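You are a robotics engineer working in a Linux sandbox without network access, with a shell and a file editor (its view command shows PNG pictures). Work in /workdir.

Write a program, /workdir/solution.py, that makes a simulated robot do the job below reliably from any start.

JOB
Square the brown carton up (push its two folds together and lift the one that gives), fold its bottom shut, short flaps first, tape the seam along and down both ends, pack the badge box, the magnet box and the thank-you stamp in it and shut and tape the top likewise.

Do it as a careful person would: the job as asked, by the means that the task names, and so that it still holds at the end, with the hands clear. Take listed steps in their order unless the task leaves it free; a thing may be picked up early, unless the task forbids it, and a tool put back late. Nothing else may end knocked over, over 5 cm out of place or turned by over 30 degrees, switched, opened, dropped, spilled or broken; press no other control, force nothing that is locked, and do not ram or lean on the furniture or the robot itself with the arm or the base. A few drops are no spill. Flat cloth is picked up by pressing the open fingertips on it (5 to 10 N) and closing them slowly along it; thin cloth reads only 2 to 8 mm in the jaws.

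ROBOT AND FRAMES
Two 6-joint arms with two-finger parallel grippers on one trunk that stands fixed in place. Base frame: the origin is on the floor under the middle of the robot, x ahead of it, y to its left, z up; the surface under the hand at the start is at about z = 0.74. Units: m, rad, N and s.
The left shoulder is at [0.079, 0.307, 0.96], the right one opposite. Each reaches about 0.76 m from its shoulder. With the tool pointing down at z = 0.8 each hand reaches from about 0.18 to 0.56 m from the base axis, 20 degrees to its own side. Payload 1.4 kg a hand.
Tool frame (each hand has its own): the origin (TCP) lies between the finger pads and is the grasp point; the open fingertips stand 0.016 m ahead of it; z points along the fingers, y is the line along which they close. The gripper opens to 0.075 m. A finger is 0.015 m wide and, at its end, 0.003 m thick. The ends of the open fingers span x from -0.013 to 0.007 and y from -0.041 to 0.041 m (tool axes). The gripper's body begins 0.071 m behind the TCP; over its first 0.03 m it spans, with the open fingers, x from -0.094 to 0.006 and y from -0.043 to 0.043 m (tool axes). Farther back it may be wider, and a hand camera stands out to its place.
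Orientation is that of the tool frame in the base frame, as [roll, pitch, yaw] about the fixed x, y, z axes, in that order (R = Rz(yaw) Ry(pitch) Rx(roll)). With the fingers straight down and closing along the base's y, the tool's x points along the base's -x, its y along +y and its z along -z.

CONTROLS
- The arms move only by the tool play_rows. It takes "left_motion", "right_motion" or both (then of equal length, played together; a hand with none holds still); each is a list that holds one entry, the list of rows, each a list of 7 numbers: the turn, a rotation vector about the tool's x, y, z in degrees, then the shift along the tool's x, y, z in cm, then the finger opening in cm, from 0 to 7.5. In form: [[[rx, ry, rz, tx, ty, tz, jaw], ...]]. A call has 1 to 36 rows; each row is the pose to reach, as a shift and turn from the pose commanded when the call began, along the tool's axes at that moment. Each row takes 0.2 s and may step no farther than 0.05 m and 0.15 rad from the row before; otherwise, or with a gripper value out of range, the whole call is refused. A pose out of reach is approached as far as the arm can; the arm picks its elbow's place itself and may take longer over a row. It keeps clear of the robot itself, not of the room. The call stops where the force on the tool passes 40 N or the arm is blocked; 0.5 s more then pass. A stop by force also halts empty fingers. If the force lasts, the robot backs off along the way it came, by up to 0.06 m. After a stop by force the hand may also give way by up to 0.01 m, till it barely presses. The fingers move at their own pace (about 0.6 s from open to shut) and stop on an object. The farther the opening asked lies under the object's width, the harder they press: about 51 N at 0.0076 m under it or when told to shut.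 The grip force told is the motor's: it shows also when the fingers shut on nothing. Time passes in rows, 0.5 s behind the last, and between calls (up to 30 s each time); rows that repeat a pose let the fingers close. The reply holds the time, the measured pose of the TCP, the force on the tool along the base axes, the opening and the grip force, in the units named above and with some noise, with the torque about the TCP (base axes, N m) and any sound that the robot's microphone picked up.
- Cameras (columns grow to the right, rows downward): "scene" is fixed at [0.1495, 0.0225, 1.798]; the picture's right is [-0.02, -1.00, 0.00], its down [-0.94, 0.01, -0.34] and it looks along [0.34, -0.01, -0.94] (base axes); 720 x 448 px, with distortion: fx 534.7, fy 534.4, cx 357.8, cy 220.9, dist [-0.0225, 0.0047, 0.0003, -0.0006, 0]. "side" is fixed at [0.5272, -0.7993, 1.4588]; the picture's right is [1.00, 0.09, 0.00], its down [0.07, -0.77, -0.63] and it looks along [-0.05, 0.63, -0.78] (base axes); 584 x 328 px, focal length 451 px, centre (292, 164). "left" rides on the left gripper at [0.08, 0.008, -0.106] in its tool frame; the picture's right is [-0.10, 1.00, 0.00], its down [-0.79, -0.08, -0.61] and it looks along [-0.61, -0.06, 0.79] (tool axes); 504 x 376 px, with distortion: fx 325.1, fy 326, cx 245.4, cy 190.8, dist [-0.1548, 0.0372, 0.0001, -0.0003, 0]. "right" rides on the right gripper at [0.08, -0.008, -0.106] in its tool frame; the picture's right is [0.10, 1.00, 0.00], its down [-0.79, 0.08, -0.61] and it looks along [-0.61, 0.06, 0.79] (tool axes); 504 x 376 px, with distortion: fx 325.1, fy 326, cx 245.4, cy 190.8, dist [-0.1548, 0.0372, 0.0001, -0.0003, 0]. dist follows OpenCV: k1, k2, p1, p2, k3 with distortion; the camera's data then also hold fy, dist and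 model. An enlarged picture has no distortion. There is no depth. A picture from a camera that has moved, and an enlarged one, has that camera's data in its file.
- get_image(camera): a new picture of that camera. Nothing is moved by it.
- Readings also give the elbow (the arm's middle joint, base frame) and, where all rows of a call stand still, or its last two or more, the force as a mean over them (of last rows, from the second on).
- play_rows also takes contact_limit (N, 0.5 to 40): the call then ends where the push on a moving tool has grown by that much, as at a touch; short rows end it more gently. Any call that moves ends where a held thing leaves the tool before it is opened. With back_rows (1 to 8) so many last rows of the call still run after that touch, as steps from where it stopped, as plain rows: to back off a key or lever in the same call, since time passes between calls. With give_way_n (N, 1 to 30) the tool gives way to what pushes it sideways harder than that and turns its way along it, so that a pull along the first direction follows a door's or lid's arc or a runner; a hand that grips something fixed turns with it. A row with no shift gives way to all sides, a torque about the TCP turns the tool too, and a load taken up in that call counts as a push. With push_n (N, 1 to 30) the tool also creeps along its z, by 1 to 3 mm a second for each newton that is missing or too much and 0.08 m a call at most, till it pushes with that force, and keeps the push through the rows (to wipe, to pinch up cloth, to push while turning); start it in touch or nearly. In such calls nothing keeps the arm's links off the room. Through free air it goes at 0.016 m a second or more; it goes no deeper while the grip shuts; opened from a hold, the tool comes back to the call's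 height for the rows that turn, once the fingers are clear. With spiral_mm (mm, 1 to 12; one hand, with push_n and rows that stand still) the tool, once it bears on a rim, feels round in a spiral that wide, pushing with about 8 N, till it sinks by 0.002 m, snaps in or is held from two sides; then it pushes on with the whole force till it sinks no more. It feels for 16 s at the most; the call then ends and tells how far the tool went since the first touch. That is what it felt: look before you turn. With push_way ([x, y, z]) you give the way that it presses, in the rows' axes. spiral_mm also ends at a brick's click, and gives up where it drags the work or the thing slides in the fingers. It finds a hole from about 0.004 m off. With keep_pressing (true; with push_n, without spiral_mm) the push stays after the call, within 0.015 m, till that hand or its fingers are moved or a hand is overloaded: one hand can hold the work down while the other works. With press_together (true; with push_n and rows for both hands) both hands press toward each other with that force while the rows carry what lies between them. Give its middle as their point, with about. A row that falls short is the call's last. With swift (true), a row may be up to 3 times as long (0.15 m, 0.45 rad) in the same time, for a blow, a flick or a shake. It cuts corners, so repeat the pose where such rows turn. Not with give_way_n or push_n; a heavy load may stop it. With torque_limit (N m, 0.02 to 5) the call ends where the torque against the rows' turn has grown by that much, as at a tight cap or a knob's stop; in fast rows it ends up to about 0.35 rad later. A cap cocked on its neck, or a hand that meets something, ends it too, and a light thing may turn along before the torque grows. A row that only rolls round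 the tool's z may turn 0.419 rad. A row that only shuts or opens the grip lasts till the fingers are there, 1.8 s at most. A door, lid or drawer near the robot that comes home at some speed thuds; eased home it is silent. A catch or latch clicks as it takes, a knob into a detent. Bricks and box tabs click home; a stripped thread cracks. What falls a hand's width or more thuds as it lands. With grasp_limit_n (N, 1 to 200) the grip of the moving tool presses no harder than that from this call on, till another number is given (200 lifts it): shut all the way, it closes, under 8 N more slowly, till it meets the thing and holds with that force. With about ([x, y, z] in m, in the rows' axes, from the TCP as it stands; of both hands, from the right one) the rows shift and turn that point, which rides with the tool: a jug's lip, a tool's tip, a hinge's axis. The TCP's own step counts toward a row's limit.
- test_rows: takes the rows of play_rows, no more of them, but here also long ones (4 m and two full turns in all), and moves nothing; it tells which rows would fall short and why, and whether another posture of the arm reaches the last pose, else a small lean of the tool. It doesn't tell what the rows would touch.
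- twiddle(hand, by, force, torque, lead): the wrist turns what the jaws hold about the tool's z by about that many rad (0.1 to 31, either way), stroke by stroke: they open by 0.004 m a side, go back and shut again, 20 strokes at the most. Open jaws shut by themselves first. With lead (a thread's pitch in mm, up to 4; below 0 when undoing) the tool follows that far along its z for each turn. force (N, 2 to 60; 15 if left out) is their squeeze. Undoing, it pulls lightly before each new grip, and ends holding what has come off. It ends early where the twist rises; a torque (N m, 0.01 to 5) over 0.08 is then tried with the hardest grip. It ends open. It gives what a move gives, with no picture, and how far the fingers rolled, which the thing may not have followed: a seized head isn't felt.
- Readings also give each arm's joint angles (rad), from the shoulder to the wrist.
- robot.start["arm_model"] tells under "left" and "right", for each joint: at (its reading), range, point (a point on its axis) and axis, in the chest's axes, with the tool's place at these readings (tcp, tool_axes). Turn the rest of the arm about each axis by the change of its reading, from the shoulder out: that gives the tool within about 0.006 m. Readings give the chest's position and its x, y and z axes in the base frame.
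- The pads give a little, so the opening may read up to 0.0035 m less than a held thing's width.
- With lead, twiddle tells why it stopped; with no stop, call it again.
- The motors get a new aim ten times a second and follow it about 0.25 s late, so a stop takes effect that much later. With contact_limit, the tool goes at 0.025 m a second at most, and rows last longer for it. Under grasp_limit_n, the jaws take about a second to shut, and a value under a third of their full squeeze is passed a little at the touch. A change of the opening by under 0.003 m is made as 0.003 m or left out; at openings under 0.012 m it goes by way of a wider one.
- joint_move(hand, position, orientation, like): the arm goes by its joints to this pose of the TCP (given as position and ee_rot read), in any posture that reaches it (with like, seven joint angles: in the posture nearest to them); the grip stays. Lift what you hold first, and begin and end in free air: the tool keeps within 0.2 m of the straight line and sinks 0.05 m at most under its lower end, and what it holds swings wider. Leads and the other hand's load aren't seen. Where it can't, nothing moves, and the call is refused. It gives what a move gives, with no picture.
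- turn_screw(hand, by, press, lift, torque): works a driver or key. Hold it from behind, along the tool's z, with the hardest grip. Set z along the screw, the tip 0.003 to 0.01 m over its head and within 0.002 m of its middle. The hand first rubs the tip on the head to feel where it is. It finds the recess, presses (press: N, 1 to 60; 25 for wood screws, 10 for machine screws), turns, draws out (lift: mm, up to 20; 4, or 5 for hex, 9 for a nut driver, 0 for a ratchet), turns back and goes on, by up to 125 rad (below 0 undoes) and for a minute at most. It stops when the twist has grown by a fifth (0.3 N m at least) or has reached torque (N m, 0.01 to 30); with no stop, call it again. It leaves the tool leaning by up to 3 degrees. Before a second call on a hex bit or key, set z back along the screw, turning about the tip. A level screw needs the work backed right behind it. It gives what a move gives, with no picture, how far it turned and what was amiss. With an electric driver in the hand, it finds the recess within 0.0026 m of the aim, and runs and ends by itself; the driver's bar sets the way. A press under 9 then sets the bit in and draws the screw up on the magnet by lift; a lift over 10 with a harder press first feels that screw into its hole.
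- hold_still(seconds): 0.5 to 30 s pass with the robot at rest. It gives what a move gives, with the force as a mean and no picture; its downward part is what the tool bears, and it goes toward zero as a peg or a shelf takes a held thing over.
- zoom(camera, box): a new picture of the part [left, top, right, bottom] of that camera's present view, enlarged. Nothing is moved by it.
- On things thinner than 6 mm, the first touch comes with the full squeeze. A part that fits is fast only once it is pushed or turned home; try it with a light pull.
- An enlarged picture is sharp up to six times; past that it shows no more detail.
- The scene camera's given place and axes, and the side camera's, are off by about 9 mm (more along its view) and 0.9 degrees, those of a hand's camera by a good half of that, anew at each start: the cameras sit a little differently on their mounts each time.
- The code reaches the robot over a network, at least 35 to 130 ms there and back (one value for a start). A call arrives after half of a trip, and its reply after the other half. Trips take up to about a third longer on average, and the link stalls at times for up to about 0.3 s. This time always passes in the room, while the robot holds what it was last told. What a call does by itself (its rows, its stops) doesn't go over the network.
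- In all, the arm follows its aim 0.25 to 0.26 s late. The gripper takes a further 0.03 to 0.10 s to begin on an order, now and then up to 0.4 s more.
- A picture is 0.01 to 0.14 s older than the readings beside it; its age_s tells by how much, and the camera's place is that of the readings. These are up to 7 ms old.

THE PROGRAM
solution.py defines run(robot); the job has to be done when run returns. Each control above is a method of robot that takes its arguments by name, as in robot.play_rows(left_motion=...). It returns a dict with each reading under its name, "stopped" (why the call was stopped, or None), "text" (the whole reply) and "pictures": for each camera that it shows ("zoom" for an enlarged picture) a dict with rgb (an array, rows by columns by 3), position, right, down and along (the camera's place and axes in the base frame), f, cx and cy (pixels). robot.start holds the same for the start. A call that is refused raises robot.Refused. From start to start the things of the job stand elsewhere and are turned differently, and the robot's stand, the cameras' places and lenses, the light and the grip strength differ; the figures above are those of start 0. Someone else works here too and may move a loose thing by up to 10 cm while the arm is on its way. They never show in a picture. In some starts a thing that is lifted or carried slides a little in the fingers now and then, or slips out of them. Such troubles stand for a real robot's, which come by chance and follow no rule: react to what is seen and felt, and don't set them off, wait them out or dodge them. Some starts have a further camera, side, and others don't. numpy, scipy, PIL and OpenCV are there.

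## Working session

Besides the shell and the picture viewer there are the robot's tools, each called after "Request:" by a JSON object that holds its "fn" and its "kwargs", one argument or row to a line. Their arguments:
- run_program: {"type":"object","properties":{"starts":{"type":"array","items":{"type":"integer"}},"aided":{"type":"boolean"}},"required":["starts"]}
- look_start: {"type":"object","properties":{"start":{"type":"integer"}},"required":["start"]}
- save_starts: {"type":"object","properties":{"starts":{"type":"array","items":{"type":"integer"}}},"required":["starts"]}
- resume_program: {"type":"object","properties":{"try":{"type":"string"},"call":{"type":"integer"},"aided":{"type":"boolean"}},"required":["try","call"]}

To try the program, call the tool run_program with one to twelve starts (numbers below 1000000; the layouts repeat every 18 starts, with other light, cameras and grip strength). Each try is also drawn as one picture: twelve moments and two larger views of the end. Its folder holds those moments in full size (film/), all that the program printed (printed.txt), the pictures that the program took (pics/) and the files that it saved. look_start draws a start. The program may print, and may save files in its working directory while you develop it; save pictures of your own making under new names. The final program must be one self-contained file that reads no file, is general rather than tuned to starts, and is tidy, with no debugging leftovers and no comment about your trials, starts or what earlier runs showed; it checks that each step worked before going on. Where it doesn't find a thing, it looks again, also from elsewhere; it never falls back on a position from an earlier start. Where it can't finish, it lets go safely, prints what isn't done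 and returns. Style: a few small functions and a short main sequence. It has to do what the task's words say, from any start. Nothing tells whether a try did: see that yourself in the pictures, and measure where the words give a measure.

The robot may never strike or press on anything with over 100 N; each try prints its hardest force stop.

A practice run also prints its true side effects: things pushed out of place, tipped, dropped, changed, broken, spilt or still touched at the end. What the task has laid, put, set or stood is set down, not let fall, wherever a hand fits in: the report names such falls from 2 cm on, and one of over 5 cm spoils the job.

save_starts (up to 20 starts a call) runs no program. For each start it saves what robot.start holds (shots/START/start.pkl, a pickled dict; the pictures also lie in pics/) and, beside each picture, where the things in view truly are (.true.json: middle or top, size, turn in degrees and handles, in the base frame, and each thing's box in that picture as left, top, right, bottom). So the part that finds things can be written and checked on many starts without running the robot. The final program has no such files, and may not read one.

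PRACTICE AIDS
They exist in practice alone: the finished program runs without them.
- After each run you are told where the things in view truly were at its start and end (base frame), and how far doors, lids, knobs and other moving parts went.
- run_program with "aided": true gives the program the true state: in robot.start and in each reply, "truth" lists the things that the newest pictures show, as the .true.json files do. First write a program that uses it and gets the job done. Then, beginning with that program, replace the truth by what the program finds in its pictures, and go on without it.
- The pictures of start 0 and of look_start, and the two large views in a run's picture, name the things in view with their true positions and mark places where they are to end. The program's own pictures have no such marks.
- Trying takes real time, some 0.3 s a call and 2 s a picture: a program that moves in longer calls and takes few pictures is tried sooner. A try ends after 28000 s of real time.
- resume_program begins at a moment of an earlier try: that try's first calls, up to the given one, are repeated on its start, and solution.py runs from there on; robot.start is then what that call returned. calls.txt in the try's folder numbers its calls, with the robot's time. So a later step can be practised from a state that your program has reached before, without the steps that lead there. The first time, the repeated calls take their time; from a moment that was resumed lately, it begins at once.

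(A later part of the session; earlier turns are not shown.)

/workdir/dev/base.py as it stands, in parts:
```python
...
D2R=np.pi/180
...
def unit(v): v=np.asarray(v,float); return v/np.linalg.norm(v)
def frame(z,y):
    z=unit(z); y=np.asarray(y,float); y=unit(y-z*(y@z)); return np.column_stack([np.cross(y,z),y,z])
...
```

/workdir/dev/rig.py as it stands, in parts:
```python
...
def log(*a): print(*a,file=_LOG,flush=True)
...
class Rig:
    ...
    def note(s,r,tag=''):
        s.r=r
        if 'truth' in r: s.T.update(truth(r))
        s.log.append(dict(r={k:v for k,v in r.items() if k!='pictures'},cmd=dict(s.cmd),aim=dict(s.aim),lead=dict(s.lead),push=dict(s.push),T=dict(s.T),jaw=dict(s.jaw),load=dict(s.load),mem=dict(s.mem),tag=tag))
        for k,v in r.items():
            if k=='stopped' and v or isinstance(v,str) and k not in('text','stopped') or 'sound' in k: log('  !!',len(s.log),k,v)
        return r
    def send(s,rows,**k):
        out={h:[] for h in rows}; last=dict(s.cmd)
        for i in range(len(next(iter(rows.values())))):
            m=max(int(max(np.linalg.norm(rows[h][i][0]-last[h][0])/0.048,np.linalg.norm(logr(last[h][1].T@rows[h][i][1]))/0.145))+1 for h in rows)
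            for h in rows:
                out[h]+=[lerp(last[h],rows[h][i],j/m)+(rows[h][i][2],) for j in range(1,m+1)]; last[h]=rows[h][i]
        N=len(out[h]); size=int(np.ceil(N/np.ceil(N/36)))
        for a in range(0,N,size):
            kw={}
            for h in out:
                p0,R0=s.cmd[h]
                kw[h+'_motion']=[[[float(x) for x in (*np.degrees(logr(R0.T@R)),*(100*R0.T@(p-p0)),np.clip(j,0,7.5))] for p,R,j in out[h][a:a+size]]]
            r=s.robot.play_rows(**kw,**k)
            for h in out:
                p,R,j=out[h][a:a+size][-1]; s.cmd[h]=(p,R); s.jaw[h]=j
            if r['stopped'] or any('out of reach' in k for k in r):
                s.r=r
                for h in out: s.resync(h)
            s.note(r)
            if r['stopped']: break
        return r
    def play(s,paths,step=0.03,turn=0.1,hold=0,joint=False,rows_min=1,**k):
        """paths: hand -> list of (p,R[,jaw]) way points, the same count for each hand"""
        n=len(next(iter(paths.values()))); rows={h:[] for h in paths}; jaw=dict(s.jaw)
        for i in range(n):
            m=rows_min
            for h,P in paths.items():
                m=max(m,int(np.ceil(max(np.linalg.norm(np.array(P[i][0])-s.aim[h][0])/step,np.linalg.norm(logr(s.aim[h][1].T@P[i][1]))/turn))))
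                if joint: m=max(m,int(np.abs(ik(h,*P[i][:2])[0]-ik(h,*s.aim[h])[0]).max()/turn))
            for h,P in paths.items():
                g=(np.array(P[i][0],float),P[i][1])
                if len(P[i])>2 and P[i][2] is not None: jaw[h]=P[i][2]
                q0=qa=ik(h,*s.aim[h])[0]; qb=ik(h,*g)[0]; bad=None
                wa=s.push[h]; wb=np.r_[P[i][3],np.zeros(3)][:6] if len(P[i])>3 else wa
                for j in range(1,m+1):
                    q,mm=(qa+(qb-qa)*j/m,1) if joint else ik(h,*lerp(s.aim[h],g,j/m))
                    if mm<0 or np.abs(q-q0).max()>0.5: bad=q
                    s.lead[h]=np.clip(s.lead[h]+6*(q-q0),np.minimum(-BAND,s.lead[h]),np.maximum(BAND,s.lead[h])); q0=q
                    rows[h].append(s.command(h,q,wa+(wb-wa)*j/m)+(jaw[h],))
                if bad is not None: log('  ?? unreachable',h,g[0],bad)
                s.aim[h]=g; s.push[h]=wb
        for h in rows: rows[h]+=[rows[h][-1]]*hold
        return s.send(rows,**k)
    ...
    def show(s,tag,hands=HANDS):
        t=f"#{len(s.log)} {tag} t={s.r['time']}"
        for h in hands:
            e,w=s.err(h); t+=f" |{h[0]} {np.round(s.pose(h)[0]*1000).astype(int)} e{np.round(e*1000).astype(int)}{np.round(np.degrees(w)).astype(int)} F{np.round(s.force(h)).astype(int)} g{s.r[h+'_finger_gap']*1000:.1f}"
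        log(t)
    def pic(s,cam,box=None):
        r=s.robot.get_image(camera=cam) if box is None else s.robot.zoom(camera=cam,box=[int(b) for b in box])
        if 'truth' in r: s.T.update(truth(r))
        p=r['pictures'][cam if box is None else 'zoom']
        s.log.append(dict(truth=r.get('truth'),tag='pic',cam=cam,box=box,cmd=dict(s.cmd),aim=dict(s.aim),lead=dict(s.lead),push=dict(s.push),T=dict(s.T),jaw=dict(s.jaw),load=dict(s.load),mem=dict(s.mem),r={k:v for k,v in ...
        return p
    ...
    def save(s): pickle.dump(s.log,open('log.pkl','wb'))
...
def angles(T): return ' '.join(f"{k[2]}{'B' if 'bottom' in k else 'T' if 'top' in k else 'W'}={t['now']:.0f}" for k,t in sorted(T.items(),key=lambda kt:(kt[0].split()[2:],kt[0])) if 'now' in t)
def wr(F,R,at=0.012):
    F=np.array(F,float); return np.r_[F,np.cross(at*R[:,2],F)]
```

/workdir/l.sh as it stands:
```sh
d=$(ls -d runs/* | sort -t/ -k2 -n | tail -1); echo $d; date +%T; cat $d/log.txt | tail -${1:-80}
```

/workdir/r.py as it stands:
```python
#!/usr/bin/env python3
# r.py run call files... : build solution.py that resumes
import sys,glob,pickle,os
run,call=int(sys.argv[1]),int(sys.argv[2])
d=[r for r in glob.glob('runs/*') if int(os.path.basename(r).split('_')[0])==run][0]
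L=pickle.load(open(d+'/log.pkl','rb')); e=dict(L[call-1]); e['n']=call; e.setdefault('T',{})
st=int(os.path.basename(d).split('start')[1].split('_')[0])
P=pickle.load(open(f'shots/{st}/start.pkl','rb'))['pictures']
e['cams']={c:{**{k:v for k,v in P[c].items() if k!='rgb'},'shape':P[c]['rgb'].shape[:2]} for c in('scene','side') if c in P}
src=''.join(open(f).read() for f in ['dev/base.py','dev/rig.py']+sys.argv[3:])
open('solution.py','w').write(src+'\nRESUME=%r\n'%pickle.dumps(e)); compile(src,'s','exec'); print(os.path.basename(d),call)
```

View /workdir/v/m.png

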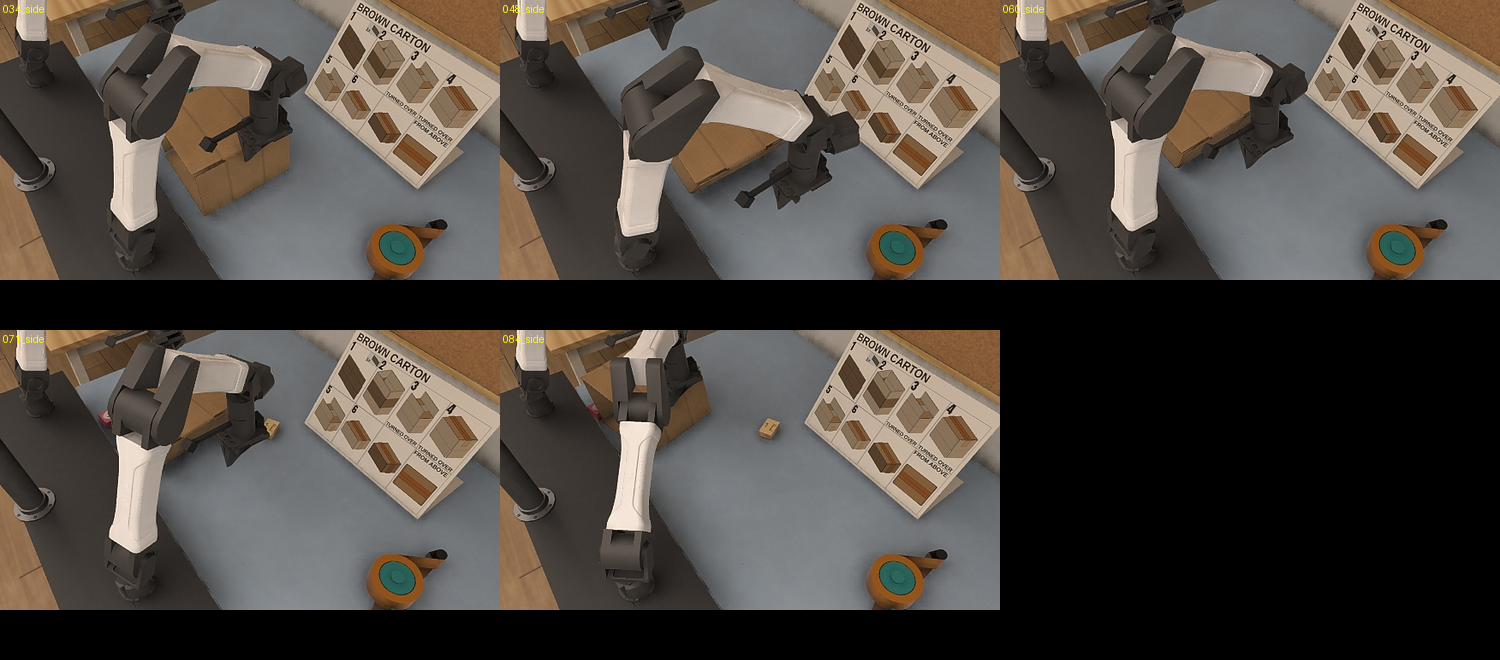

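```bash
cd /workdir && cat > dev/e12.py <<'EOF'
def run(robot):
    g=Rig(robot); T=g.T; g.pic('side')
    N=np.zeros(3)
    l=g.aim['left']+(0,g.push['left']); r=g.aim['right']+(0,g.push['right']); u=Y
    def rel():
        g.play({'left':[(l[0],l[1],0,N)]*2,'right':[(r[0]-0.05*u+0.008*Z,r[1],0,N),(r[0]-0.14*u-0.02*Z,r[1])]},step=0.015,hold=3); log('  released',g.r['time'],angles(T),T['c right wall']['pivot'])
    def back():
        g.play({'left':[(l[0],l[1],0,N),l],'right':[(r[0]-0.05*u+0.005*Z,r[1],0,N),r]},step=0.015,hold=2); log('held',g.r['time'],angles(T),T['c right wall']['pivot'])
    for n in (1,1,2,4):
        for i in range(n): g.note(robot.hold_still(seconds=30))
        log('held',g.r['time'],angles(T)); rel()
        if n==4: g.note(robot.hold_still(seconds=30)); log('  later',angles(T))
        else: back()
    g.save()
EOF
./r.py 11 19 dev/e12.py
```

```text
011_start1 19
```

Request:
{"fn": "resume_program", "kwargs": {
  "try": "011_start1",
  "call": 19,
  "aided": true
}}

```text
start 1: the program ran to its end; ended at 340 s after 17 calls; force stops 0; side effects: none; picture: runs/019_start1/film.png
truly, at the start (base frame, m): brown carton middle [0.357, -0.127, 0.742], turned -89.0 degrees; badge box middle [0.262, 0.081, 0.755], turned 151.0 degrees; brown carton inside top [0.312, -0.127, 0.818], turned -89.0 degrees; magnet box middle [0.373, 0.115, 0.757], turned -135.0 degrees; thank-you stamp middle [0.578, -0.041, 0.752], turned -154.0 degrees; brown carton back wall middle [0.358, -0.277, 0.751], turned to 178.0 degrees (shut 90.0, open 0.0); brown carton back bottom flap middle [0.269, -0.277, 0.751], turned to 0.0 degrees (shut 90.0, open 0.0); brown carton front bottom flap middle [0.268, -0.128, 0.742], turned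 to 0.0 degrees (shut 90.0, open 0.0); brown carton left wall middle [0.356, -0.092, 0.748], turned to 2.0 degrees (shut 90.0, open 0.0); brown carton back top flap middle [0.447, -0.276, 0.751], turned to 0.0 degrees (shut 90.0, open 0.0); brown carton left bottom flap middle [0.271, -0.092, 0.748], turned to 0.0 degrees (shut 90.0, open 0.0); brown carton front top flap middle [0.445, -0.126, 0.742], turned to 0.0 degrees (shut 90.0, open 0.0); brown carton left top flap middle [0.441, -0.091, 0.748], turned to 0.0 degrees (shut 90.0, open 0.0); teal tape gun middle [0.479, -0.595, 0.769], turned 20.0 degrees
truly, at the end (base frame, m): brown carton middle [0.356, -0.2, 0.742], turned -90.0 degrees; badge box middle [0.262, 0.081, 0.755], turned 151.0 degrees; brown carton inside top [0.312, -0.2, 0.818], turned -90.0 degrees; magnet box middle [0.373, 0.115, 0.757], turned -135.0 degrees; thank-you stamp middle [0.578, -0.041, 0.752], turned -154.0 degrees; brown carton left wall middle [0.356, -0.13, 0.807], turned to 56.3 degrees (shut 90.0, open 0.0); brown carton right wall middle [0.357, -0.353, 0.805], turned to 56.3 degrees (shut 90.0, open 0.0); brown carton left bottom flap middle [0.271, -0.13, 0.807], turned to 0.0 degrees (shut 90.0, open 0.0); brown carton back wall middle [0.357, -0.283, 0.87], turned to 123.7 degrees (shut 90.0, open 0.0); brown carton left top flap middle [0.441, -0.13, 0.807], turned to 1.2 degrees (shut 90.0, open 0.0); brown carton right top flap middle [0.442, -0.352, 0.805], turned to -0.0 degrees (shut 90.0, open 0.0); brown carton right bottom flap middle [0.272, -0.353, 0.805], turned to -0.0 degrees (shut 90.0, open 0.0); brown carton back top flap middle [0.445, -0.282, 0.87], turned to 0.0 degrees (shut 90.0, open 0.0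); brown carton back bottom flap middle [0.268, -0.283, 0.87], turned to 0.0 degrees (shut 90.0, open 0.0); brown carton front bottom flap middle [0.267, -0.2, 0.742], turned to 0.1 degrees (shut 90.0, open 0.0); brown carton front top flap middle [0.445, -0.199, 0.742], turned to 0.2 degrees (shut 90.0, open 0.0)
truly, parts that move: brown carton back wall turns from 90 (shut) to 0 (open) degrees: 178 at the start, 62.2 to 178 on the way, 123.7 at the end; brown carton back bottom flap turns from 90 (shut) to 0 (open) degrees: 0 at the start, 0 to 0 on the way, 0 at the end; brown carton front bottom flap turns from 90 (shut) to 0 (open) degrees: 0 at the start, 0 to 0.1 on the way, 0.1 at the end; brown carton left wall turns from 90 (shut) to 0 (open) degrees: 2 at the start, 2 to 117.8 on the way, 56.3 at the end; brown carton back top flap turns from 90 (shut) to 0 (open) degrees: 0 at the start, 0 to 0 on the way, 0 at the end; brown carton left bottom flap turns from 90 (shut) to 0 (open) degrees: 0 at the start, 0 to 0 on the way, 0 at the end; brown carton front top flap turns from 90 (shut) to 0 (open) degrees: 0 at the start, 0 to 0.2 on the way, 0.2 at the end; brown carton left top flap turns from 90 (shut) to 0 (open) degrees: 0 at the start, 0 to 1.2 on the way, 1.2 at the end
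```

```bash
cd /workdir && ./l.sh
```

```text
runs/019_start1
23:48:48
held 72.6 bB=0 fB=0 lB=0 rB=-0 bT=-0 fT=0 lT=1 rT=-0 bW=62 lW=118 rW=118
  released 75.9 bB=0 fB=0 lB=0 rB=-0 bT=-0 fT=0 lT=1 rT=-0 bW=115 lW=65 rW=65 [0.354, -0.306, 0.743]
held 79.1 bB=0 fB=0 lB=0 rB=-0 bT=-0 fT=0 lT=1 rT=-0 bW=66 lW=114 rW=114 [0.36, -0.308, 0.75]
held 109.7 bB=0 fB=0 lB=0 rB=-0 bT=0 fT=0 lT=1 rT=-0 bW=66 lW=114 rW=114
  released 113.1 bB=0 fB=0 lB=0 rB=-0 bT=0 fT=0 lT=1 rT=-0 bW=117 lW=63 rW=63 [0.356, -0.306, 0.743]
held 116.2 bB=0 fB=0 lB=0 rB=-0 bT=0 fT=0 lT=1 rT=-0 bW=67 lW=113 rW=113 [0.358, -0.306, 0.752]
held 177.3 bB=0 fB=0 lB=-0 rB=-0 bT=0 fT=0 lT=1 rT=0 bW=66 lW=114 rW=114
  released 180.7 bB=0 fB=0 lB=-0 rB=-0 bT=0 fT=0 lT=1 rT=0 bW=124 lW=56 rW=56 [0.357, -0.31, 0.743]
held 183.9 bB=0 fB=0 lB=-0 rB=-0 bT=0 fT=0 lT=1 rT=0 bW=124 lW=56 rW=56 [0.357, -0.309, 0.743]
held 306.2 bB=0 fB=0 lB=0 rB=-0 bT=0 fT=0 lT=1 rT=-0 bW=124 lW=56 rW=56
  released 309.6 bB=0 fB=0 lB=0 rB=-0 bT=0 fT=0 lT=1 rT=-0 bW=124 lW=56 rW=56 [0.357, -0.31, 0.743]
  later bB=0 fB=0 lB=0 rB=-0 bT=0 fT=0 lT=1 rT=-0 bW=124 lW=56 rW=56
```

```bash
cd /workdir && cat > dev/e13.py <<'EOF'
def run(robot):
    g=Rig(robot); T=g.T; g.pic('side')
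    N=np.zeros(3)
    def tip(p,R): return p-0.016*R[:,2]
    def geo():
        a=-unit(T['c back wall']['axis']); a[2]=0; u=np.cross(Z,a); H2=np.array(T['c right wall']['pivot']); H2[2]=0.743; return u,H2,T['c left wall']['now']
    u,H2,th0=geo(); RR=frame(-Z*np.cos(.25)+u*np.sin(.25),u); RL=frame(-Z*np.cos(.7)-u*np.sin(.7),u)
    def top(th): t=th*D2R; return H2+0.15*(-u*np.cos(t)+Z*np.sin(t))+0.03*u+0.003*Z
    def say(s): g.show(s,['right']); log('    ',angles(T),T['c right wall']['pivot'])
    l=H2+0.228*u+0.004*Z
    g.play({'right':[(tip(top(th0)+0.04*Z-0.05*u,RR),RR,0,N),(tip(top(th0)+0.02*Z,RR),RR),(tip(top(th0),RR),RR)],'left':[(tip(l+0.02*Z+0.01*u,RL),RL,0,N),(tip(l,RL),RL),(tip(l,RL),RL)]},step=0.015,hold=1); say('on')
    g.play({'right':[(tip(top(th),RR),RR,0,wr(-2.5*Z+1.5*u,RR)) for th in np.arange(th0,106,5)]},step=0.01,hold=1); say('105')
    g.play({'left':[(g.aim['left'][0]+0.10*u+0.05*Z,RL,0,N),(g.aim['left'][0]+0.30*u+0.15*Z,RL)],'right':[(g.aim['right'][0],RR,0,wr(-6*Z,RR))]*2},step=0.03); say('left away')
    for tgt in (135,150,165):
        u,H2,th0=geo(); 
        g.play({'right':[(tip(top(th),RR),RR,0,wr(-4*Z,RR)) for th in np.r_[np.arange(th0,tgt,5),tgt]]},step=0.01,hold=2); say('max'); g.pic('side')
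        g.play({'right':[(tip(top(th),RR),RR,0,wr(-1*Z,RR)) for th in np.arange(tgt,95,-5)]+[(tip(top(95)+0.04*Z,RR),RR,0,N)]},step=0.01,hold=4); say('released')
        u,H2,th0=geo()
        g.play({'right':[(tip(top(th0)+0.02*Z,RR),RR),(tip(top(th0),RR),RR)]+[(tip(top(th),RR),RR,0,wr(-4*Z+1*u,RR)) for th in np.arange(th0,116,5)]},step=0.01,hold=1); say('again')
    g.save()
EOF
./r.py 11 26 dev/e13.py
```

```text
011_start1 26
```

Request:
{"fn": "resume_program", "kwargs": {
  "try": "011_start1",
  "call": 26,
  "aided": true
}}

```text
start 1: the program ran to its end; ended at 156 s after 23 calls; force stops 0; side effects: none; picture: runs/020_start1/film.png
truly, at the start (base frame, m): brown carton middle [0.357, -0.127, 0.742], turned -89.0 degrees; badge box middle [0.262, 0.081, 0.755], turned 151.0 degrees; brown carton inside top [0.312, -0.127, 0.818], turned -89.0 degrees; magnet box middle [0.373, 0.115, 0.757], turned -135.0 degrees; thank-you stamp middle [0.578, -0.041, 0.752], turned -154.0 degrees; brown carton back wall middle [0.358, -0.277, 0.751], turned to 178.0 degrees (shut 90.0, open 0.0); brown carton back bottom flap middle [0.269, -0.277, 0.751], turned to 0.0 degrees (shut 90.0, open 0.0); brown carton front bottom flap middle [0.268, -0.128, 0.742], turned to 0.0 degrees (shut 90.0, open 0.0); brown carton left wall middle [0.356, -0.092, 0.748], turned to 2.0 degrees (shut 90.0, open 0.0); brown carton back top flap middle [0.447, -0.276, 0.751], turned to 0.0 degrees (shut 90.0, open 0.0); brown carton left bottom flap middle [0.271, -0.092, 0.748], turned to 0.0 degrees (shut 90.0, open 0.0); brown carton front top flap middle [0.445, -0.126, 0.742], turned to 0.0 degrees (shut 90.0, open 0.0); brown carton left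 top flap middle [0.441, -0.091, 0.748], turned to 0.0 degrees (shut 90.0, open 0.0); teal tape gun middle [0.479, -0.595, 0.769], turned 20.0 degrees
truly, at the end (base frame, m): brown carton middle [0.355, -0.157, 0.742], turned -91.0 degrees; badge box middle [0.262, 0.081, 0.755], turned 151.0 degrees; brown carton inside top [0.31, -0.156, 0.818], turned -91.0 degrees; magnet box middle [0.373, 0.115, 0.757], turned -135.0 degrees; thank-you stamp middle [0.578, -0.041, 0.752], turned -154.0 degrees; brown carton back wall middle [0.352, -0.279, 0.832], turned to 144.7 degrees (shut 90.0, open 0.0); brown carton left wall middle [0.356, -0.107, 0.789], turned to 35.3 degrees (shut 90.0, open 0.0); brown carton back top flap middle [0.441, -0.281, 0.832], turned to -0.0 degrees (shut 90.0, open 0.0); brown carton back bottom flap middle [0.263, -0.277, 0.832], turned to 0.0 degrees (shut 90.0, open 0.0); brown carton left top flap middle [0.441, -0.109, 0.788], turned to 0.7 degrees (shut 90.0, open 0.0); brown carton left bottom flap middle [0.271, -0.105, 0.789], turned to 0.0 degrees (shut 90.0, open 0.0); brown carton front top flap middle [0.444, -0.159, 0.742], turned to 0.1 degrees (shut 90.0, open 0.0); brown carton front bottom flap middle [0.266, -0.155, 0.742], turned to 0.1 degrees (shut 90.0, open 0.0); brown carton right wall middle [0.351, -0.329, 0.786], turned to 35.3 degrees (shut 90.0, open 0.0); brown carton right top flap middle [0.436, -0.331, 0.785], turned to -0.0 degrees (shut 90.0, open 0.0); brown carton right bottom flap middle [0.266, -0.327, 0.785], turned to -0.0 degrees (shut 90.0, open 0.0)
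truly, parts that move: brown carton back wall turns from 90 (shut) to 0 (open) degrees: 178 at the start, 62.7 to 178 on the way, 144.7 at the end; brown carton back bottom flap turns from 90 (shut) to 0 (open) degrees: 0 at the start, 0 to 0 on the way, 0 at the end; brown carton front bottom flap turns from 90 (shut) to 0 (open) degrees: 0 at the start, 0 to 0.1 on the way, 0.1 at the end; brown carton left wall turns from 90 (shut) to 0 (open) degrees: 2 at the start, 2 to 117.3 on the way, 35.3 at the end; brown carton back top flap turns from 90 (shut) to 0 (open) degrees: 0 at the start, 0 to 0 on the way, -0 at the end; brown carton left bottom flap turns from 90 (shut) to 0 (open) degrees: 0 at the start, 0 to 0 on the way, 0 at the end; brown carton front top flap turns from 90 (shut) to 0 (open) degrees: 0 at the start, 0 to 0.1 on the way, 0.1 at the end; brown carton left top flap turns from 90 (shut) to 0 (open) degrees: 0 at the start, 0 to 0.7 on the way, 0.7 at the end
```

```bash
cd /workdir && ./l.sh
```

```text
runs/020_start1
23:51:11
#28 on t=52.3 |r [ 351 -358  887] e[-1 -1 -1][0 0 0] F[-1 -1  1] g0.0
     bB=0 fB=0 lB=0 rB=-0 bT=-0 fT=0 lT=1 rT=-0 bW=124 lW=56 rW=56 [0.354, -0.301, 0.743]
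#29 105 t=56.9 |r [ 353 -241  902] e[-1  3 -6][1 0 0] F[ 2 -1  1] g0.0
     bB=0 fB=0 lB=0 rB=-0 bT=-0 fT=0 lT=1 rT=-0 bW=125 lW=55 rW=55 [0.353, -0.295, 0.743]
#30 left away t=59.9 |r [ 354 -242  900] e[ 0  1 -8][0 0 0] F[1 0 0] g0.0
     bB=0 fB=0 lB=0 rB=-0 bT=-0 fT=0 lT=1 rT=-0 bW=125 lW=55 rW=55 [0.353, -0.295, 0.743]
#32 max t=70.2 |r [ 353 -170  860] e[-3 -7 -8][-2  1  0] F[ 0 -1  2] g0.0
     bB=0 fB=0 lB=0 rB=-0 bT=-0 fT=0 lT=1 rT=-0 bW=139 lW=41 rW=41 [0.352, -0.27, 0.743]
#34 released t=75.7 |r [ 352 -255  949] e[-2  1 -2][0 1 0] F[ 0  0 -2] g0.0
     bB=0 fB=0 lB=0 rB=-0 bT=-0 fT=0 lT=1 rT=-0 bW=139 lW=41 rW=41 [0.352, -0.27, 0.743]
#36 again t=86.5 |r [ 355 -179  889] e[ 0  0 -8][0 0 0] F[0 0 2] g0.0
     bB=0 fB=0 lB=0 rB=-0 bT=-0 fT=0 lT=1 rT=-0 bW=141 lW=39 rW=39 [0.352, -0.268, 0.743]
#38 max t=100.8 |r [ 354 -119  828] e[-2 -6 -9][-1  0  0] F[0 0 1] g0.0
     bB=0 fB=0 lB=0 rB=-0 bT=-0 fT=0 lT=1 rT=-0 bW=144 lW=36 rW=36 [0.352, -0.269, 0.743]
#40 released t=107.5 |r [ 350 -229  947] e[-3  0 -4][0 1 0] F[ 0  1 -2] g0.0
     bB=0 fB=0 lB=0 rB=-0 bT=-0 fT=0 lT=1 rT=-0 bW=144 lW=36 rW=36 [0.352, -0.269, 0.743]
#42 again t=119.4 |r [ 355 -177  888] e[ 1  0 -8][0 0 0] F[ 0 -1  1] g0.0
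     bB=0 fB=0 lB=0 rB=-0 bT=-0 fT=0 lT=1 rT=-0 bW=144 lW=36 rW=36 [0.352, -0.268, 0.743]
#45 max t=136.0 |r [ 355 -104  793] e[-2 -7 -7][-1  1  0] F[ 0 -1  2] g0.0
     bB=0 fB=0 lB=0 rB=-0 bT=-0 fT=0 lT=1 rT=-0 bW=150 lW=30 rW=30 [0.352, -0.268, 0.743]
#47 released t=143.8 |r [ 351 -229  949] e[-2  0 -2][0 1 0] F[ 0  1 -1] g0.0
     bB=0 fB=0 lB=0 rB=-0 bT=-0 fT=0 lT=1 rT=-0 bW=145 lW=35 rW=35 [0.352, -0.268, 0.743]
#49 again t=155.8 |r [ 356 -178  890] e[ 2  0 -7][0 0 0] F[ 0 -1  1] g0.0
     bB=0 fB=0 lB=0 rB=-0 bT=-0 fT=0 lT=1 rT=-0 bW=145 lW=35 rW=35 [0.352, -0.267, 0.743]
```

```bash
cd /workdir && cat > dev/e13.py <<'EOF'
def run(robot):
    g=Rig(robot); T=g.T; g.pic('side')
    N=np.zeros(3)
    def geo():
        a=-unit(T['c back wall']['axis']); a[2]=0; u=np.cross(Z,a); H2=np.array(T['c right wall']['pivot']); H2[2]=0.743; return u,H2,T['c left wall']['now']
    u,H2,th0=geo(); RL=frame(-Z*np.cos(.7)-u*np.sin(.7),u)
    def cage(th,F,back=0):
        t=th*D2R; o=-u*np.cos(t/2)+Z*np.sin(t/2); c=H2+0.15*(-u*np.cos(t)+Z*np.sin(t))+0.003*o
        R=frame(-o,u); return (c+o*(0.016+back-0.015/np.tan(t/2)),R,3.0,wr(F,R))
    def say(s): g.show(s,['right']); log('    ',angles(T),T['c right wall']['pivot'])
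    l=H2+0.228*u+0.004*Z; tip=lambda p,R:p-0.016*R[:,2]
    g.play({'right':[cage(th0,N,0.07),cage(th0,N,0.02),cage(th0,N)],'left':[(tip(l+0.02*Z+0.01*u,RL),RL,0,N),(tip(l,RL),RL),(tip(l,RL),RL)]},step=0.015,hold=1); say('on')
    g.play({'right':[cage(th,-2*Z+1.5*u) for th in np.arange(th0,106,5)]},step=0.015,hold=1); say('105'); g.pic('side')
    g.play({'left':[(g.aim['left'][0]+0.10*u+0.05*Z,RL,0,N),(g.aim['left'][0]+0.30*u+0.15*Z,RL)],'right':[cage(105,-7*Z)]*2},step=0.03); say('left away')
    for tgt in (135,150,165):
        u,H2,th0=geo(); 
        g.play({'right':[cage(th,-5*Z) for th in np.r_[np.arange(th0,tgt,5),tgt]]},step=0.02,hold=2); say('max'); g.pic('side')
        g.play({'right':[cage(th,-1*Z) for th in np.arange(tgt,95,-5)]+[cage(95,N,0.06)]},step=0.02,hold=4); say('released')
        u,H2,th0=geo()
        g.play({'right':[cage(th0,N,0.03),cage(th0,N)]+[cage(th,-5*Z+1*u) for th in np.arange(th0,116,5)]},step=0.02,hold=1); say('again')
    g.save()
EOF
./r.py 11 26 dev/e13.py
```

```text
011_start1 26
```

Request:
{"fn": "resume_program", "kwargs": {
  "try": "011_start1",
  "call": 26,
  "aided": true
}}

```text
start 1: the program crashed; ended at 89 s after 15 calls; force stops 0; side effects: order badges on the floor; order magnets on the floor; order carton right is still touched; order carton back is still touched; picture: runs/021_start1/film.png
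truly, at the start (base frame, m): brown carton middle [0.357, -0.127, 0.742], turned -89.0 degrees; badge box middle [0.262, 0.081, 0.755], turned 151.0 degrees; brown carton inside top [0.312, -0.127, 0.818], turned -89.0 degrees; magnet box middle [0.373, 0.115, 0.757], turned -135.0 degrees; thank-you stamp middle [0.578, -0.041, 0.752], turned -154.0 degrees; brown carton back wall middle [0.358, -0.277, 0.751], turned to 178.0 degrees (shut 90.0, open 0.0); brown carton back bottom flap middle [0.269, -0.277, 0.751], turned to 0.0 degrees (shut 90.0, open 0.0); brown carton front bottom flap middle [0.268, -0.128, 0.742], turned to 0.0 degrees (shut 90.0, open 0.0); brown carton left wall middle [0.356, -0.092, 0.748], turned to 2.0 degrees (shut 90.0, open 0.0); brown carton back top flap middle [0.447, -0.276, 0.751], turned to 0.0 degrees (shut 90.0, open 0.0); brown carton left bottom flap middle [0.271, -0.092, 0.748], turned to 0.0 degrees (shut 90.0, open 0.0); brown carton front top flap middle [0.445, -0.126, 0.742], turned to 0.0 degrees (shut 90.0, open 0.0); brown carton left top flap middle [0.441, -0.091, 0.748], turned to 0.0 degrees (shut 90.0, open 0.0); teal tape gun middle [0.479, -0.595, 0.769], turned 20.0 degrees
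truly, at the end (base frame, m): brown carton middle [0.378, 0.472, 0.75], turned -100.0 degrees; brown carton inside top [0.334, 0.501, 0.822], turned -100.0 degrees; thank-you stamp middle [0.578, -0.041, 0.752], turned -154.0 degrees; brown carton right wall middle [0.348, 0.299, 0.808], turned to 4.7 degrees (shut 90.0, open 0.0); brown carton back wall middle [0.353, 0.336, 0.808], turned to 175.3 degrees (shut 90.0, open 0.0); brown carton right bottom flap middle [0.264, 0.313, 0.804], turned to -0.0 degrees (shut 90.0, open 0.0); brown carton right top flap middle [0.431, 0.286, 0.812], turned to -0.0 degrees (shut 90.0, open 0.0); brown carton back bottom flap middle [0.266, 0.35, 0.804], turned to 0.0 degrees (shut 90.0, open 0.0); brown carton back top flap middle [0.441, 0.322, 0.812], turned to 0.0 degrees (shut 90.0, open 0.0); brown carton front bottom flap middle [0.29, 0.486, 0.746], turned to 0.1 degrees (shut 90.0, open 0.0); brown carton left wall middle [0.384, 0.509, 0.75], turned to 4.7 degrees (shut 90.0, open 0.0); brown carton left bottom flap middle [0.3, 0.522, 0.746], turned to 0.1 degrees (shut 90.0, open 0.0); brown carton left top flap middle [0.468, 0.495, 0.754], turned to 0.1 degrees (shut 90.0, open 0.0)
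truly, parts that move: brown carton back wall turns from 90 (shut) to 0 (open) degrees: 178 at the start, 79.9 to 178 on the way, 175.3 at the end; brown carton back bottom flap turns from 90 (shut) to 0 (open) degrees: 0 at the start, 0 to 0 on the way, 0 at the end; brown carton front bottom flap turns from 90 (shut) to 0 (open) degrees: 0 at the start, 0 to 0.1 on the way, 0.1 at the end; brown carton left wall turns from 90 (shut) to 0 (open) degrees: 2 at the start, 2 to 100.1 on the way, 4.7 at the end; brown carton back top flap turns from 90 (shut) to 0 (open) degrees: 0 at the start, 0 to 0 on the way, 0 at the end; brown carton left bottom flap turns from 90 (shut) to 0 (open) degrees: 0 at the start, 0 to 0.1 on the way, 0.1 at the end; brown carton front top flap turns from 90 (shut) to 0 (open) degrees: 0 at the start, 0 to 0.5 on the way, 0.4 at the end; brown carton left top flap turns from 90 (shut) to 0 (open) degrees: 0 at the start, 0 to 0.7 on the way, 0.1 at the end
Traceback (most recent call last):
  File "solution.py", line 181, in run
    g.play({'right':[cage(th,-5*Z) for th in np.r_[np.arange(th0,tgt,5),tgt]]},step=0.02,hold=2); say('max'); g.pic('side')
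    ~~~~~~^^^^^^^^^^^^^^^^^^^^^^^^^^^^^^^^^^^^^^^^^^^^^^^^^^^^^^^^^^^^^^^^^^^^^^^^^^^^^^^^^^^^^^
  File "solution.py", line 118, in play
    return s.send(rows,**k)
           ~~~~~~^^^^^^^^^^
  File "solution.py", line 88, in send
    r=s.robot.play_rows(**kw,**k)
Refused: row 1 steps farther than a row can; nothing moved
```

```bash
cd /workdir && ./l.sh
```

```text
runs/021_start1
23:53:04
  ?? unreachable right [ 0.3503 -0.4368  0.899 ] [-0.7078  1.046   1.0261  1.9286  0.8261 -1.0418]
  ?? unreachable right [ 0.3512 -0.393   0.8749] [-0.625   0.9502  1.3006  1.6952  0.7649 -0.9638]
  ?? unreachable right [ 0.3515 -0.3754  0.8653] [-0.5889  0.9238  1.3883  1.6068  0.7392 -0.9266]
#28 on t=53.5 |r [ 358 -384  845] e[  6  -8 -20][-3 -3  0] F[ 2 -3 -2] g30.0
     bB=0 fB=0 lB=0 rB=-0 bT=-0 fT=0 lT=1 rT=-0 bW=122 lW=58 rW=58 [0.351, -0.296, 0.743]
  ?? unreachable right [ 0.3515 -0.3754  0.8653] [-0.5889  0.9238  1.3883  1.6068  0.7392 -0.9266]
  ?? unreachable right [ 0.3517 -0.3665  0.8729] [-0.5621  0.8519  1.4479  1.5474  0.7485 -0.8604]
#29 105 t=56.3 |r [ 352 -275  889] e[-2 -1 -6][0 0 0] F[ 2 -3 -1] g30.0
     bB=0 fB=0 lB=0 rB=-0 bT=-0 fT=0 lT=1 rT=-0 bW=80 lW=100 rW=100 [0.349, -0.283, 0.762]
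#31 left away t=59.3 |r [ 356 -281  875] e[  2 -14 -19][-4 -1  1] F[ 2 -1  0] g30.0
     bB=0 fB=0 lB=0 rB=-0 bT=0 fT=0 lT=1 rT=-0 bW=100 lW=80 rW=80 [0.348, -0.234, 0.743]
#32 max t=63.3 |r [ 344 -142  849] e[ -4  -9 -12][-3  1  0] F[-3 -2  1] g30.0
     bB=0 fB=0 lB=0 rB=-0 bT=0 fT=0 lT=1 rT=-0 bW=87 lW=93 rW=93 [0.343, -0.121, 0.743]
#34 released t=67.2 |r [ 347 -264  939] e[-1  1 -1][0 1 0] F[-3  1  0] g30.0
     bB=0 fB=0 lB=0 rB=-0 bT=0 fT=0 lT=1 rT=-0 bW=121 lW=59 rW=59 [0.345, -0.11, 0.743]
#35 again t=71.7 |r [341 -60 879] e[-3 -6 -9][-2  0  0] F[-3 -2  3] g30.0
     bB=0 fB=0 lB=0 rB=-0 bT=0 fT=0 lT=1 rT=-0 bW=120 lW=60 rW=60 [0.344, 0.008, 0.743]
#36 max t=77.3 |r [340 123 815] e[ -1 -11 -18][-3  1  0] F[-3 -4  0] g30.0
     bB=0 fB=0 lB=0 rB=-0 bT=0 fT=0 lT=1 rT=-0 bW=158 lW=22 rW=22 [0.349, 0.255, 0.743]
#38 released t=81.8 |r [345 -24 936] e[ 0 -1 -5][-1  1  0] F[2 1 0] g30.0
     bB=0 fB=0 lB=0 rB=-0 bT=0 fT=0 lT=1 rT=-0 bW=149 lW=31 rW=31 [0.349, 0.253, 0.743]
  ?? unreachable right [0.3507 0.2773 0.8954] [0.9614 1.3316 0.2402 0.9542 1.2379 1.138 ]
  ?? unreachable right [0.3516 0.2896 0.8933] [0.9771 1.3322 0.2402 0.9911 1.2651 1.1386]
  ?? unreachable right [0.3524 0.3017 0.8902] [0.9921 1.3353 0.2402 1.0255 1.2912 1.1399]
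  !! 39 heard thud
#39 again t=88.5 |r [339 240 835] e[-14 -62 -55][-7  1 -1] F[2 0 0] g30.8
     bB=0 fB=0 lB=0 rB=-0 bT=0 fT=0 lT=0 rT=-0 bW=173 lW=7 rW=7 [0.364, 0.364, 0.785]
  ?? unreachable right [0.3731 0.4335 0.748 ] [ 1.034   1.9073  0.2402 -0.5083  1.1654  1.5438]
  ?? unreachable right [0.3606 0.3383 0.7618] [ 0.9825  1.9152  0.2402 -0.4756  1.1154  1.5227]
  ?? unreachable right [0.3597 0.3309 0.8894] [0.9892 1.4134 0.2402 0.6432 1.2233 1.2772]
  ?? unreachable right [0.3612 0.3425 0.8928] [1.0008 1.3979 0.2402 0.7002 1.2446 1.271 ]
  ?? unreachable right [0.3627 0.3544 0.8951] [1.0124 1.3861 0.2402 0.7531 1.2657 1.266 ]
  ?? unreachable right [0.3643 0.3666 0.8962] [1.0236 1.3778 0.2402 0.8024 1.2865 1.262 ]
  ?? unreachable right [0.3659 0.3788 0.8961] [1.0346 1.3725 0.2402 0.8484 1.3069 1.259 ]
  ?? unreachable right [0.3676 0.3911 0.895 ] [1.0451 1.3701 0.2402 0.8916 1.3268 1.2568]
  ?? unreachable right [0.3692 0.4033 0.8927] [1.0551 1.3701 0.2402 0.9323 1.3461 1.2554]
  ?? unreachable right [0.3707 0.4152 0.8893] [1.0647 1.3723 0.2402 0.9708 1.3649 1.2545]
  ?? unreachable right [0.3723 0.4268 0.8848] [1.0738 1.3765 0.2402 1.0073 1.3831 1.2542]
  ?? unreachable right [0.3737 0.4381 0.8793] [1.0823 1.3823 0.2402 1.0422 1.4008 1.2543]
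  ?? unreachable right [0.3751 0.4488 0.8728] [1.0903 1.3897 0.2402 1.0757 1.4179 1.2548]
  ?? unreachable right [0.3765 0.4589 0.8654] [1.0977 1.3985 0.2402 1.1078 1.4344 1.2556]
  ?? unreachable right [0.3777 0.4683 0.8571] [1.1046 1.4083 0.2402 1.1389 1.4504 1.2568]
  ?? unreachable right [0.3788 0.477  0.8481] [1.111  1.4192 0.2402 1.1691 1.466  1.2582]
  ?? unreachable right [0.3799 0.4848 0.8382] [1.1169 1.431  0.2402 1.1985 1.481  1.2598]
  ?? unreachable right [0.3808 0.4918 0.8278] [1.1223 1.4435 0.2402 1.2272 1.4957 1.2616]
  ?? unreachable right [0.3816 0.4979 0.8168] [1.1272 1.4567 0.2402 1.2553 1.5099 1.2636]
  ?? unreachable right [0.3822 0.5029 0.8053] [1.1316 1.4704 0.2402 1.2831 1.5238 1.2657]
  ?? unreachable right [0.3826 0.5053 0.7987] [1.1339 1.4782 0.2402 1.2984 1.5315 1.2669]
  !! 40 right hand out of reach, approached as far as the arm can row 1 (row 1: the arm would meet the other arm; short by 0.026 m and 0.105 rad)
```

```bash
cd /workdir && python3 - <<'EOF'
s=open('dev/rig.py').read()
s=s.replace("            if r['stopped']: break","            if r['stopped'] or any('out of reach' in k for k in r): break")
s=s.replace("if bad is not None: log('  ?? unreachable',h,g[0],bad)","if bad is not None:\n                    log('  ?? unreachable',h,g[0],bad); s.nbad=getattr(s,'nbad',0)+1\n                    if s.nbad>6: s.save(); raise SystemExit")
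open('dev/rig.py','w').write(s)
EOF
cat > dev/e14.py <<'EOF'
def run(robot):
    g=Rig(robot); T=g.T; g.pic('side')
    N=np.zeros(3)
    a=-unit(T['c back wall']['axis']); a[2]=0; u=np.cross(Z,a); H2=np.array(T['c right wall']['pivot']); H2[2]=0.743
    tip=lambda p,R:p-0.014*R[:,2]
    def st(lam,eps,F=2.0,back=0):
        l_,e=lam*D2R,eps*D2R; w=u*np.sin(l_)+Z*np.cos(l_); n=u*np.cos(l_)-Z*np.sin(l_)
        l=H2+0.22*(u*np.cos(e)+Z*np.sin(e))+0.008*w+(0.006+back)*n; r=H2+0.138*w-(0.006+back)*n; d=unit(l-r)
        RL=frame(-Z*np.cos(.87)-u*np.sin(.87)+0.3*a,u); RR=frame(-Z+0.15*u+0.15*a,u)
        return (tip(l,RL),RL,0,wr(-F*d+0.5*Z*(eps>0),RL)),(tip(r,RR),RR,0,wr(F*d,RR))
    def mv(L,**k):
        P=[st(*x) for x in L]; g.play({'left':[p[0] for p in P],'right':[p[1] for p in P]},step=0.012,hold=2,**k); g.show(str(L[-1])); log('    ',angles(T),T['c right wall']['pivot'],T['c back wall']['pivot'],T['c left wall']['pivot'])
    mv([(0,0),(8,0),(16,0)])
    for top in (30,45,58):
        mv([(16,e) for e in np.r_[np.arange(5,top,5),top]]); g.pic('side')
        mv([(16,e,1.5) for e in np.arange(top,0,-5)]+[(16,0,1)])
        mv([(8,0,0),(0,0,0),(-10,0,0,0.01),(-25,0,0,0.02)])
        mv([(-10,0,0),(0,0,1),(8,0),(16,0)])
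    g.save()
EOF
./r.py 11 16 dev/e14.py
```

```text
011_start1 16
```

Request:
{"fn": "resume_program", "kwargs": {
  "try": "011_start1",
  "call": 16,
  "aided": true
}}

```text
start 1: the program ran to its end; ended at 87 s after 17 calls; force stops 0; side effects: order carton right is still touched; order carton left is still touched; picture: runs/022_start1/film.png
truly, at the start (base frame, m): brown carton middle [0.357, -0.127, 0.742], turned -89.0 degrees; badge box middle [0.262, 0.081, 0.755], turned 151.0 degrees; brown carton inside top [0.312, -0.127, 0.818], turned -89.0 degrees; magnet box middle [0.373, 0.115, 0.757], turned -135.0 degrees; thank-you stamp middle [0.578, -0.041, 0.752], turned -154.0 degrees; brown carton back wall middle [0.358, -0.277, 0.751], turned to 178.0 degrees (shut 90.0, open 0.0); brown carton back bottom flap middle [0.269, -0.277, 0.751], turned to 0.0 degrees (shut 90.0, open 0.0); brown carton front bottom flap middle [0.268, -0.128, 0.742], turned to 0.0 degrees (shut 90.0, open 0.0); brown carton left wall middle [0.356, -0.092, 0.748], turned to 2.0 degrees (shut 90.0, open 0.0); brown carton back top flap middle [0.447, -0.276, 0.751], turned to 0.0 degrees (shut 90.0, open 0.0); brown carton left bottom flap middle [0.271, -0.092, 0.748], turned to 0.0 degrees (shut 90.0, open 0.0); brown carton front top flap middle [0.445, -0.126, 0.742], turned to 0.0 degrees (shut 90.0, open 0.0); brown carton left top flap middle [0.441, -0.091, 0.748], turned to 0.0 degrees (shut 90.0, open 0.0); teal tape gun middle [0.479, -0.595, 0.769], turned 20.0 degrees
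truly, at the end (base frame, m): brown carton middle [0.347, -0.173, 0.742], turned -94.0 degrees; badge box middle [0.262, 0.081, 0.755], turned 151.0 degrees; magnet box middle [0.373, 0.115, 0.757], turned -135.0 degrees; thank-you stamp middle [0.578, -0.041, 0.752], turned -154.0 degrees; brown carton left wall middle [0.357, -0.044, 0.816], turned to 103.4 degrees (shut 90.0, open 0.0); brown carton right wall middle [0.34, -0.267, 0.817], turned to 103.4 degrees (shut 90.0, open 0.0); brown carton left top flap middle [0.441, -0.05, 0.816], turned to -0.0 degrees (shut 90.0, open 0.0); brown carton right top flap middle [0.424, -0.273, 0.817], turned to -0.0 degrees (shut 90.0, open 0.0); brown carton left bottom flap middle [0.272, -0.038, 0.816], turned to 0.0 degrees (shut 90.0, open 0.0); brown carton back wall middle [0.349, -0.138, 0.891], turned to 76.6 degrees (shut 90.0, open 0.0); brown carton right bottom flap middle [0.255, -0.261, 0.817], turned to -0.0 degrees (shut 90.0, open 0.0); brown carton back top flap middle [0.438, -0.145, 0.891], turned to 0.0 degrees (shut 90.0, open 0.0); brown carton front top flap middle [0.435, -0.18, 0.742], turned to 0.2 degrees (shut 90.0, open 0.0); brown carton back bottom flap middle [0.261, -0.132, 0.891], turned to 0.0 degrees (shut 90.0, open 0.0); brown carton front bottom flap middle [0.258, -0.166, 0.742], turned to 0.5 degrees (shut 90.0, open 0.0); teal tape gun middle [0.479, -0.595, 0.769], turned 20.0 degrees
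truly, parts that move: brown carton back wall turns from 90 (shut) to 0 (open) degrees: 178 at the start, 45 to 178 on the way, 76.6 at the end; brown carton back bottom flap turns from 90 (shut) to 0 (open) degrees: 0 at the start, 0 to 0 on the way, 0 at the end; brown carton front bottom flap turns from 90 (shut) to 0 (open) degrees: 0 at the start, 0 to 0.5 on the way, 0.5 at the end; brown carton left wall turns from 90 (shut) to 0 (open) degrees: 2 at the start, 2 to 135 on the way, 103.4 at the end; brown carton back top flap turns from 90 (shut) to 0 (open) degrees: 0 at the start, 0 to 0 on the way, 0 at the end; brown carton left bottom flap turns from 90 (shut) to 0 (open) degrees: 0 at the start, 0 to 0 on the way, 0 at the end; brown carton front top flap turns from 90 (shut) to 0 (open) degrees: 0 at the start, 0 to 0.2 on the way, 0.2 at the end; brown carton left top flap turns from 90 (shut) to 0 (open) degrees: 0 at the start, 0 to 0 on the way, -0 at the end
```

```bash
cd /workdir && ./l.sh | sed 's/bB=.*bW/bW/'; ./m.py -k side -s 1
```

```text
runs/022_start1
23:56:52
#18 (16, 0) t=39.8 |l [350 -58 761] e[-9 -2  3][-1  2 -1] F[-1  2  2] g0.0 |r [ 353 -266  888] e[-4 -2 -4][0 1 0] F[ 2 -2  1] g0.0
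     bW=78 lW=102 rW=102 [0.356, -0.282, 0.744] [0.355, -0.255, 0.891] [0.35, -0.035, 0.899]
#19 (16, np.int64(30)) t=43.1 |l [357 -84 864] e[-1  1 -4][0 0 0] F[ 0  2 -3] g0.0 |r [ 353 -264  888] e[-3 -1 -3][0 1 0] F[ 0 -2  0] g0.0
     bW=51 lW=129 rW=129 [0.356, -0.282, 0.744] [0.355, -0.254, 0.891] [0.367, -0.061, 0.995]
#21 (16, 0, 1) t=46.8 |l [356 -58 762] e[-2 -2  4][-1  0 -1] F[-2  2  2] g0.0 |r [ 354 -265  887] e[-3 -1 -4][0 0 0] F[ 1 -1  1] g0.0
     bW=77 lW=103 rW=103 [0.354, -0.283, 0.743] [0.356, -0.253, 0.89] [0.367, -0.034, 0.896]
#22 (-25, 0, 0, 0.02) t=50.0 |l [354 -44 766] e[-5  0 -4][ 1  1 -1] F[ 1 -2 -2] g0.0 |r [ 353 -377  869] e[-1  1 -2][0 0 0] F[-2  2  0] g0.0
     bW=109 lW=71 rW=71 [0.355, -0.285, 0.743] [0.352, -0.334, 0.885] [0.363, -0.115, 0.885]
#23 (16, 0) t=53.4 |l [360 -56 762] e[1 0 4][-1  0  0] F[0 1 1] g0.0 |r [ 354 -262  887] e[-2  1 -4][1 1 0] F[ 2 -1  1] g0.0
     bW=79 lW=101 rW=101 [0.352, -0.281, 0.744] [0.354, -0.251, 0.891] [0.368, -0.031, 0.891]
#24 (16, np.int64(45)) t=58.0 |l [ 367 -103  901] e[ 10  17 -12][3 0 3] F[ 0  8 -1] g0.0 |r [ 354 -276  885] e[ -2 -12  -6][-4  1 -1] F[ 0 -6  3] g0.0
     bW=45 lW=135 rW=135 [0.348, -0.308, 0.743] [0.354, -0.266, 0.887] [0.38, -0.074, 0.992]
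#26 (16, 0, 1) t=62.8 |l [359 -61 765] e[ 0 -5  7][-1 -1 -1] F[-1  0  1] g0.0 |r [ 354 -268  886] e[-2 -4 -5][-1  1  0] F[ 0 -1  0] g0.0
     bW=70 lW=110 rW=110 [0.348, -0.308, 0.743] [0.352, -0.256, 0.884] [0.369, -0.037, 0.884]
#27 (-25, 0, 0, 0.02) t=66.0 |l [355 -42 765] e[-4  2 -5][1 1 0] F[ 1 -2 -2] g0.0 |r [ 353 -378  869] e[-1  0 -2][0 0 0] F[-2  1  0] g0.0
     bW=94 lW=86 rW=86 [0.348, -0.308, 0.743] [0.348, -0.32, 0.893] [0.364, -0.1, 0.893]
#28 (16, 0) t=69.4 |l [362 -58 764] e[ 3 -2  7][-1 -1  0] F[0 1 1] g0.0 |r [ 353 -261  888] e[-4  3 -3][1 1 0] F[ 2 -1  1] g0.0
     bW=77 lW=103 rW=103 [0.344, -0.283, 0.743] [0.347, -0.249, 0.889] [0.366, -0.03, 0.89]
#29 (16, np.int64(58)) t=75.0 |l [ 368 -123  918] e[ 11  36 -27][8 1 4] F[-2 14  1] g0.0 |r [ 353 -289  886] e[ -4 -26  -5][-7  1 -2] F[-1 -9  4] g0.0
     bW=45 lW=135 rW=135 [0.342, -0.309, 0.743] [0.346, -0.281, 0.89] [0.372, -0.101, 1.014]
#31 (16, 0, 1) t=80.8 |l [357 -61 762] e[-2 -5  5][-1  0 -1] F[-1  1  2] g0.0 |r [ 353 -267  887] e[-4 -4 -4][-1  1  0] F[ 0 -1  1] g0.0
     bW=69 lW=111 rW=111 [0.341, -0.309, 0.743] [0.345, -0.255, 0.884] [0.36, -0.036, 0.884]
#32 (-25, 0, 0, 0.02) t=84.0 |l [354 -43 765] e[-5  1 -5][0 1 0] F[ 1 -2 -2] g0.0 |r [ 353 -378  868] e[-1  0 -2][0 0 0] F[-2  1  0] g0.0
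     bW=89 lW=91 rW=91 [0.342, -0.309, 0.743] [0.342, -0.306, 0.893] [0.356, -0.086, 0.894]
#33 (16, 0) t=87.4 |l [361 -58 763] e[ 2 -2  5][-1 -1  0] F[0 1 1] g0.0 |r [ 354 -261  888] e[-3  3 -3][1 1 0] F[ 1 -1  1] g0.0
     bW=77 lW=103 rW=103 [0.339, -0.283, 0.743] [0.341, -0.248, 0.889] [0.358, -0.028, 0.89]
runs/022_start1 3 (1500, 330)
```

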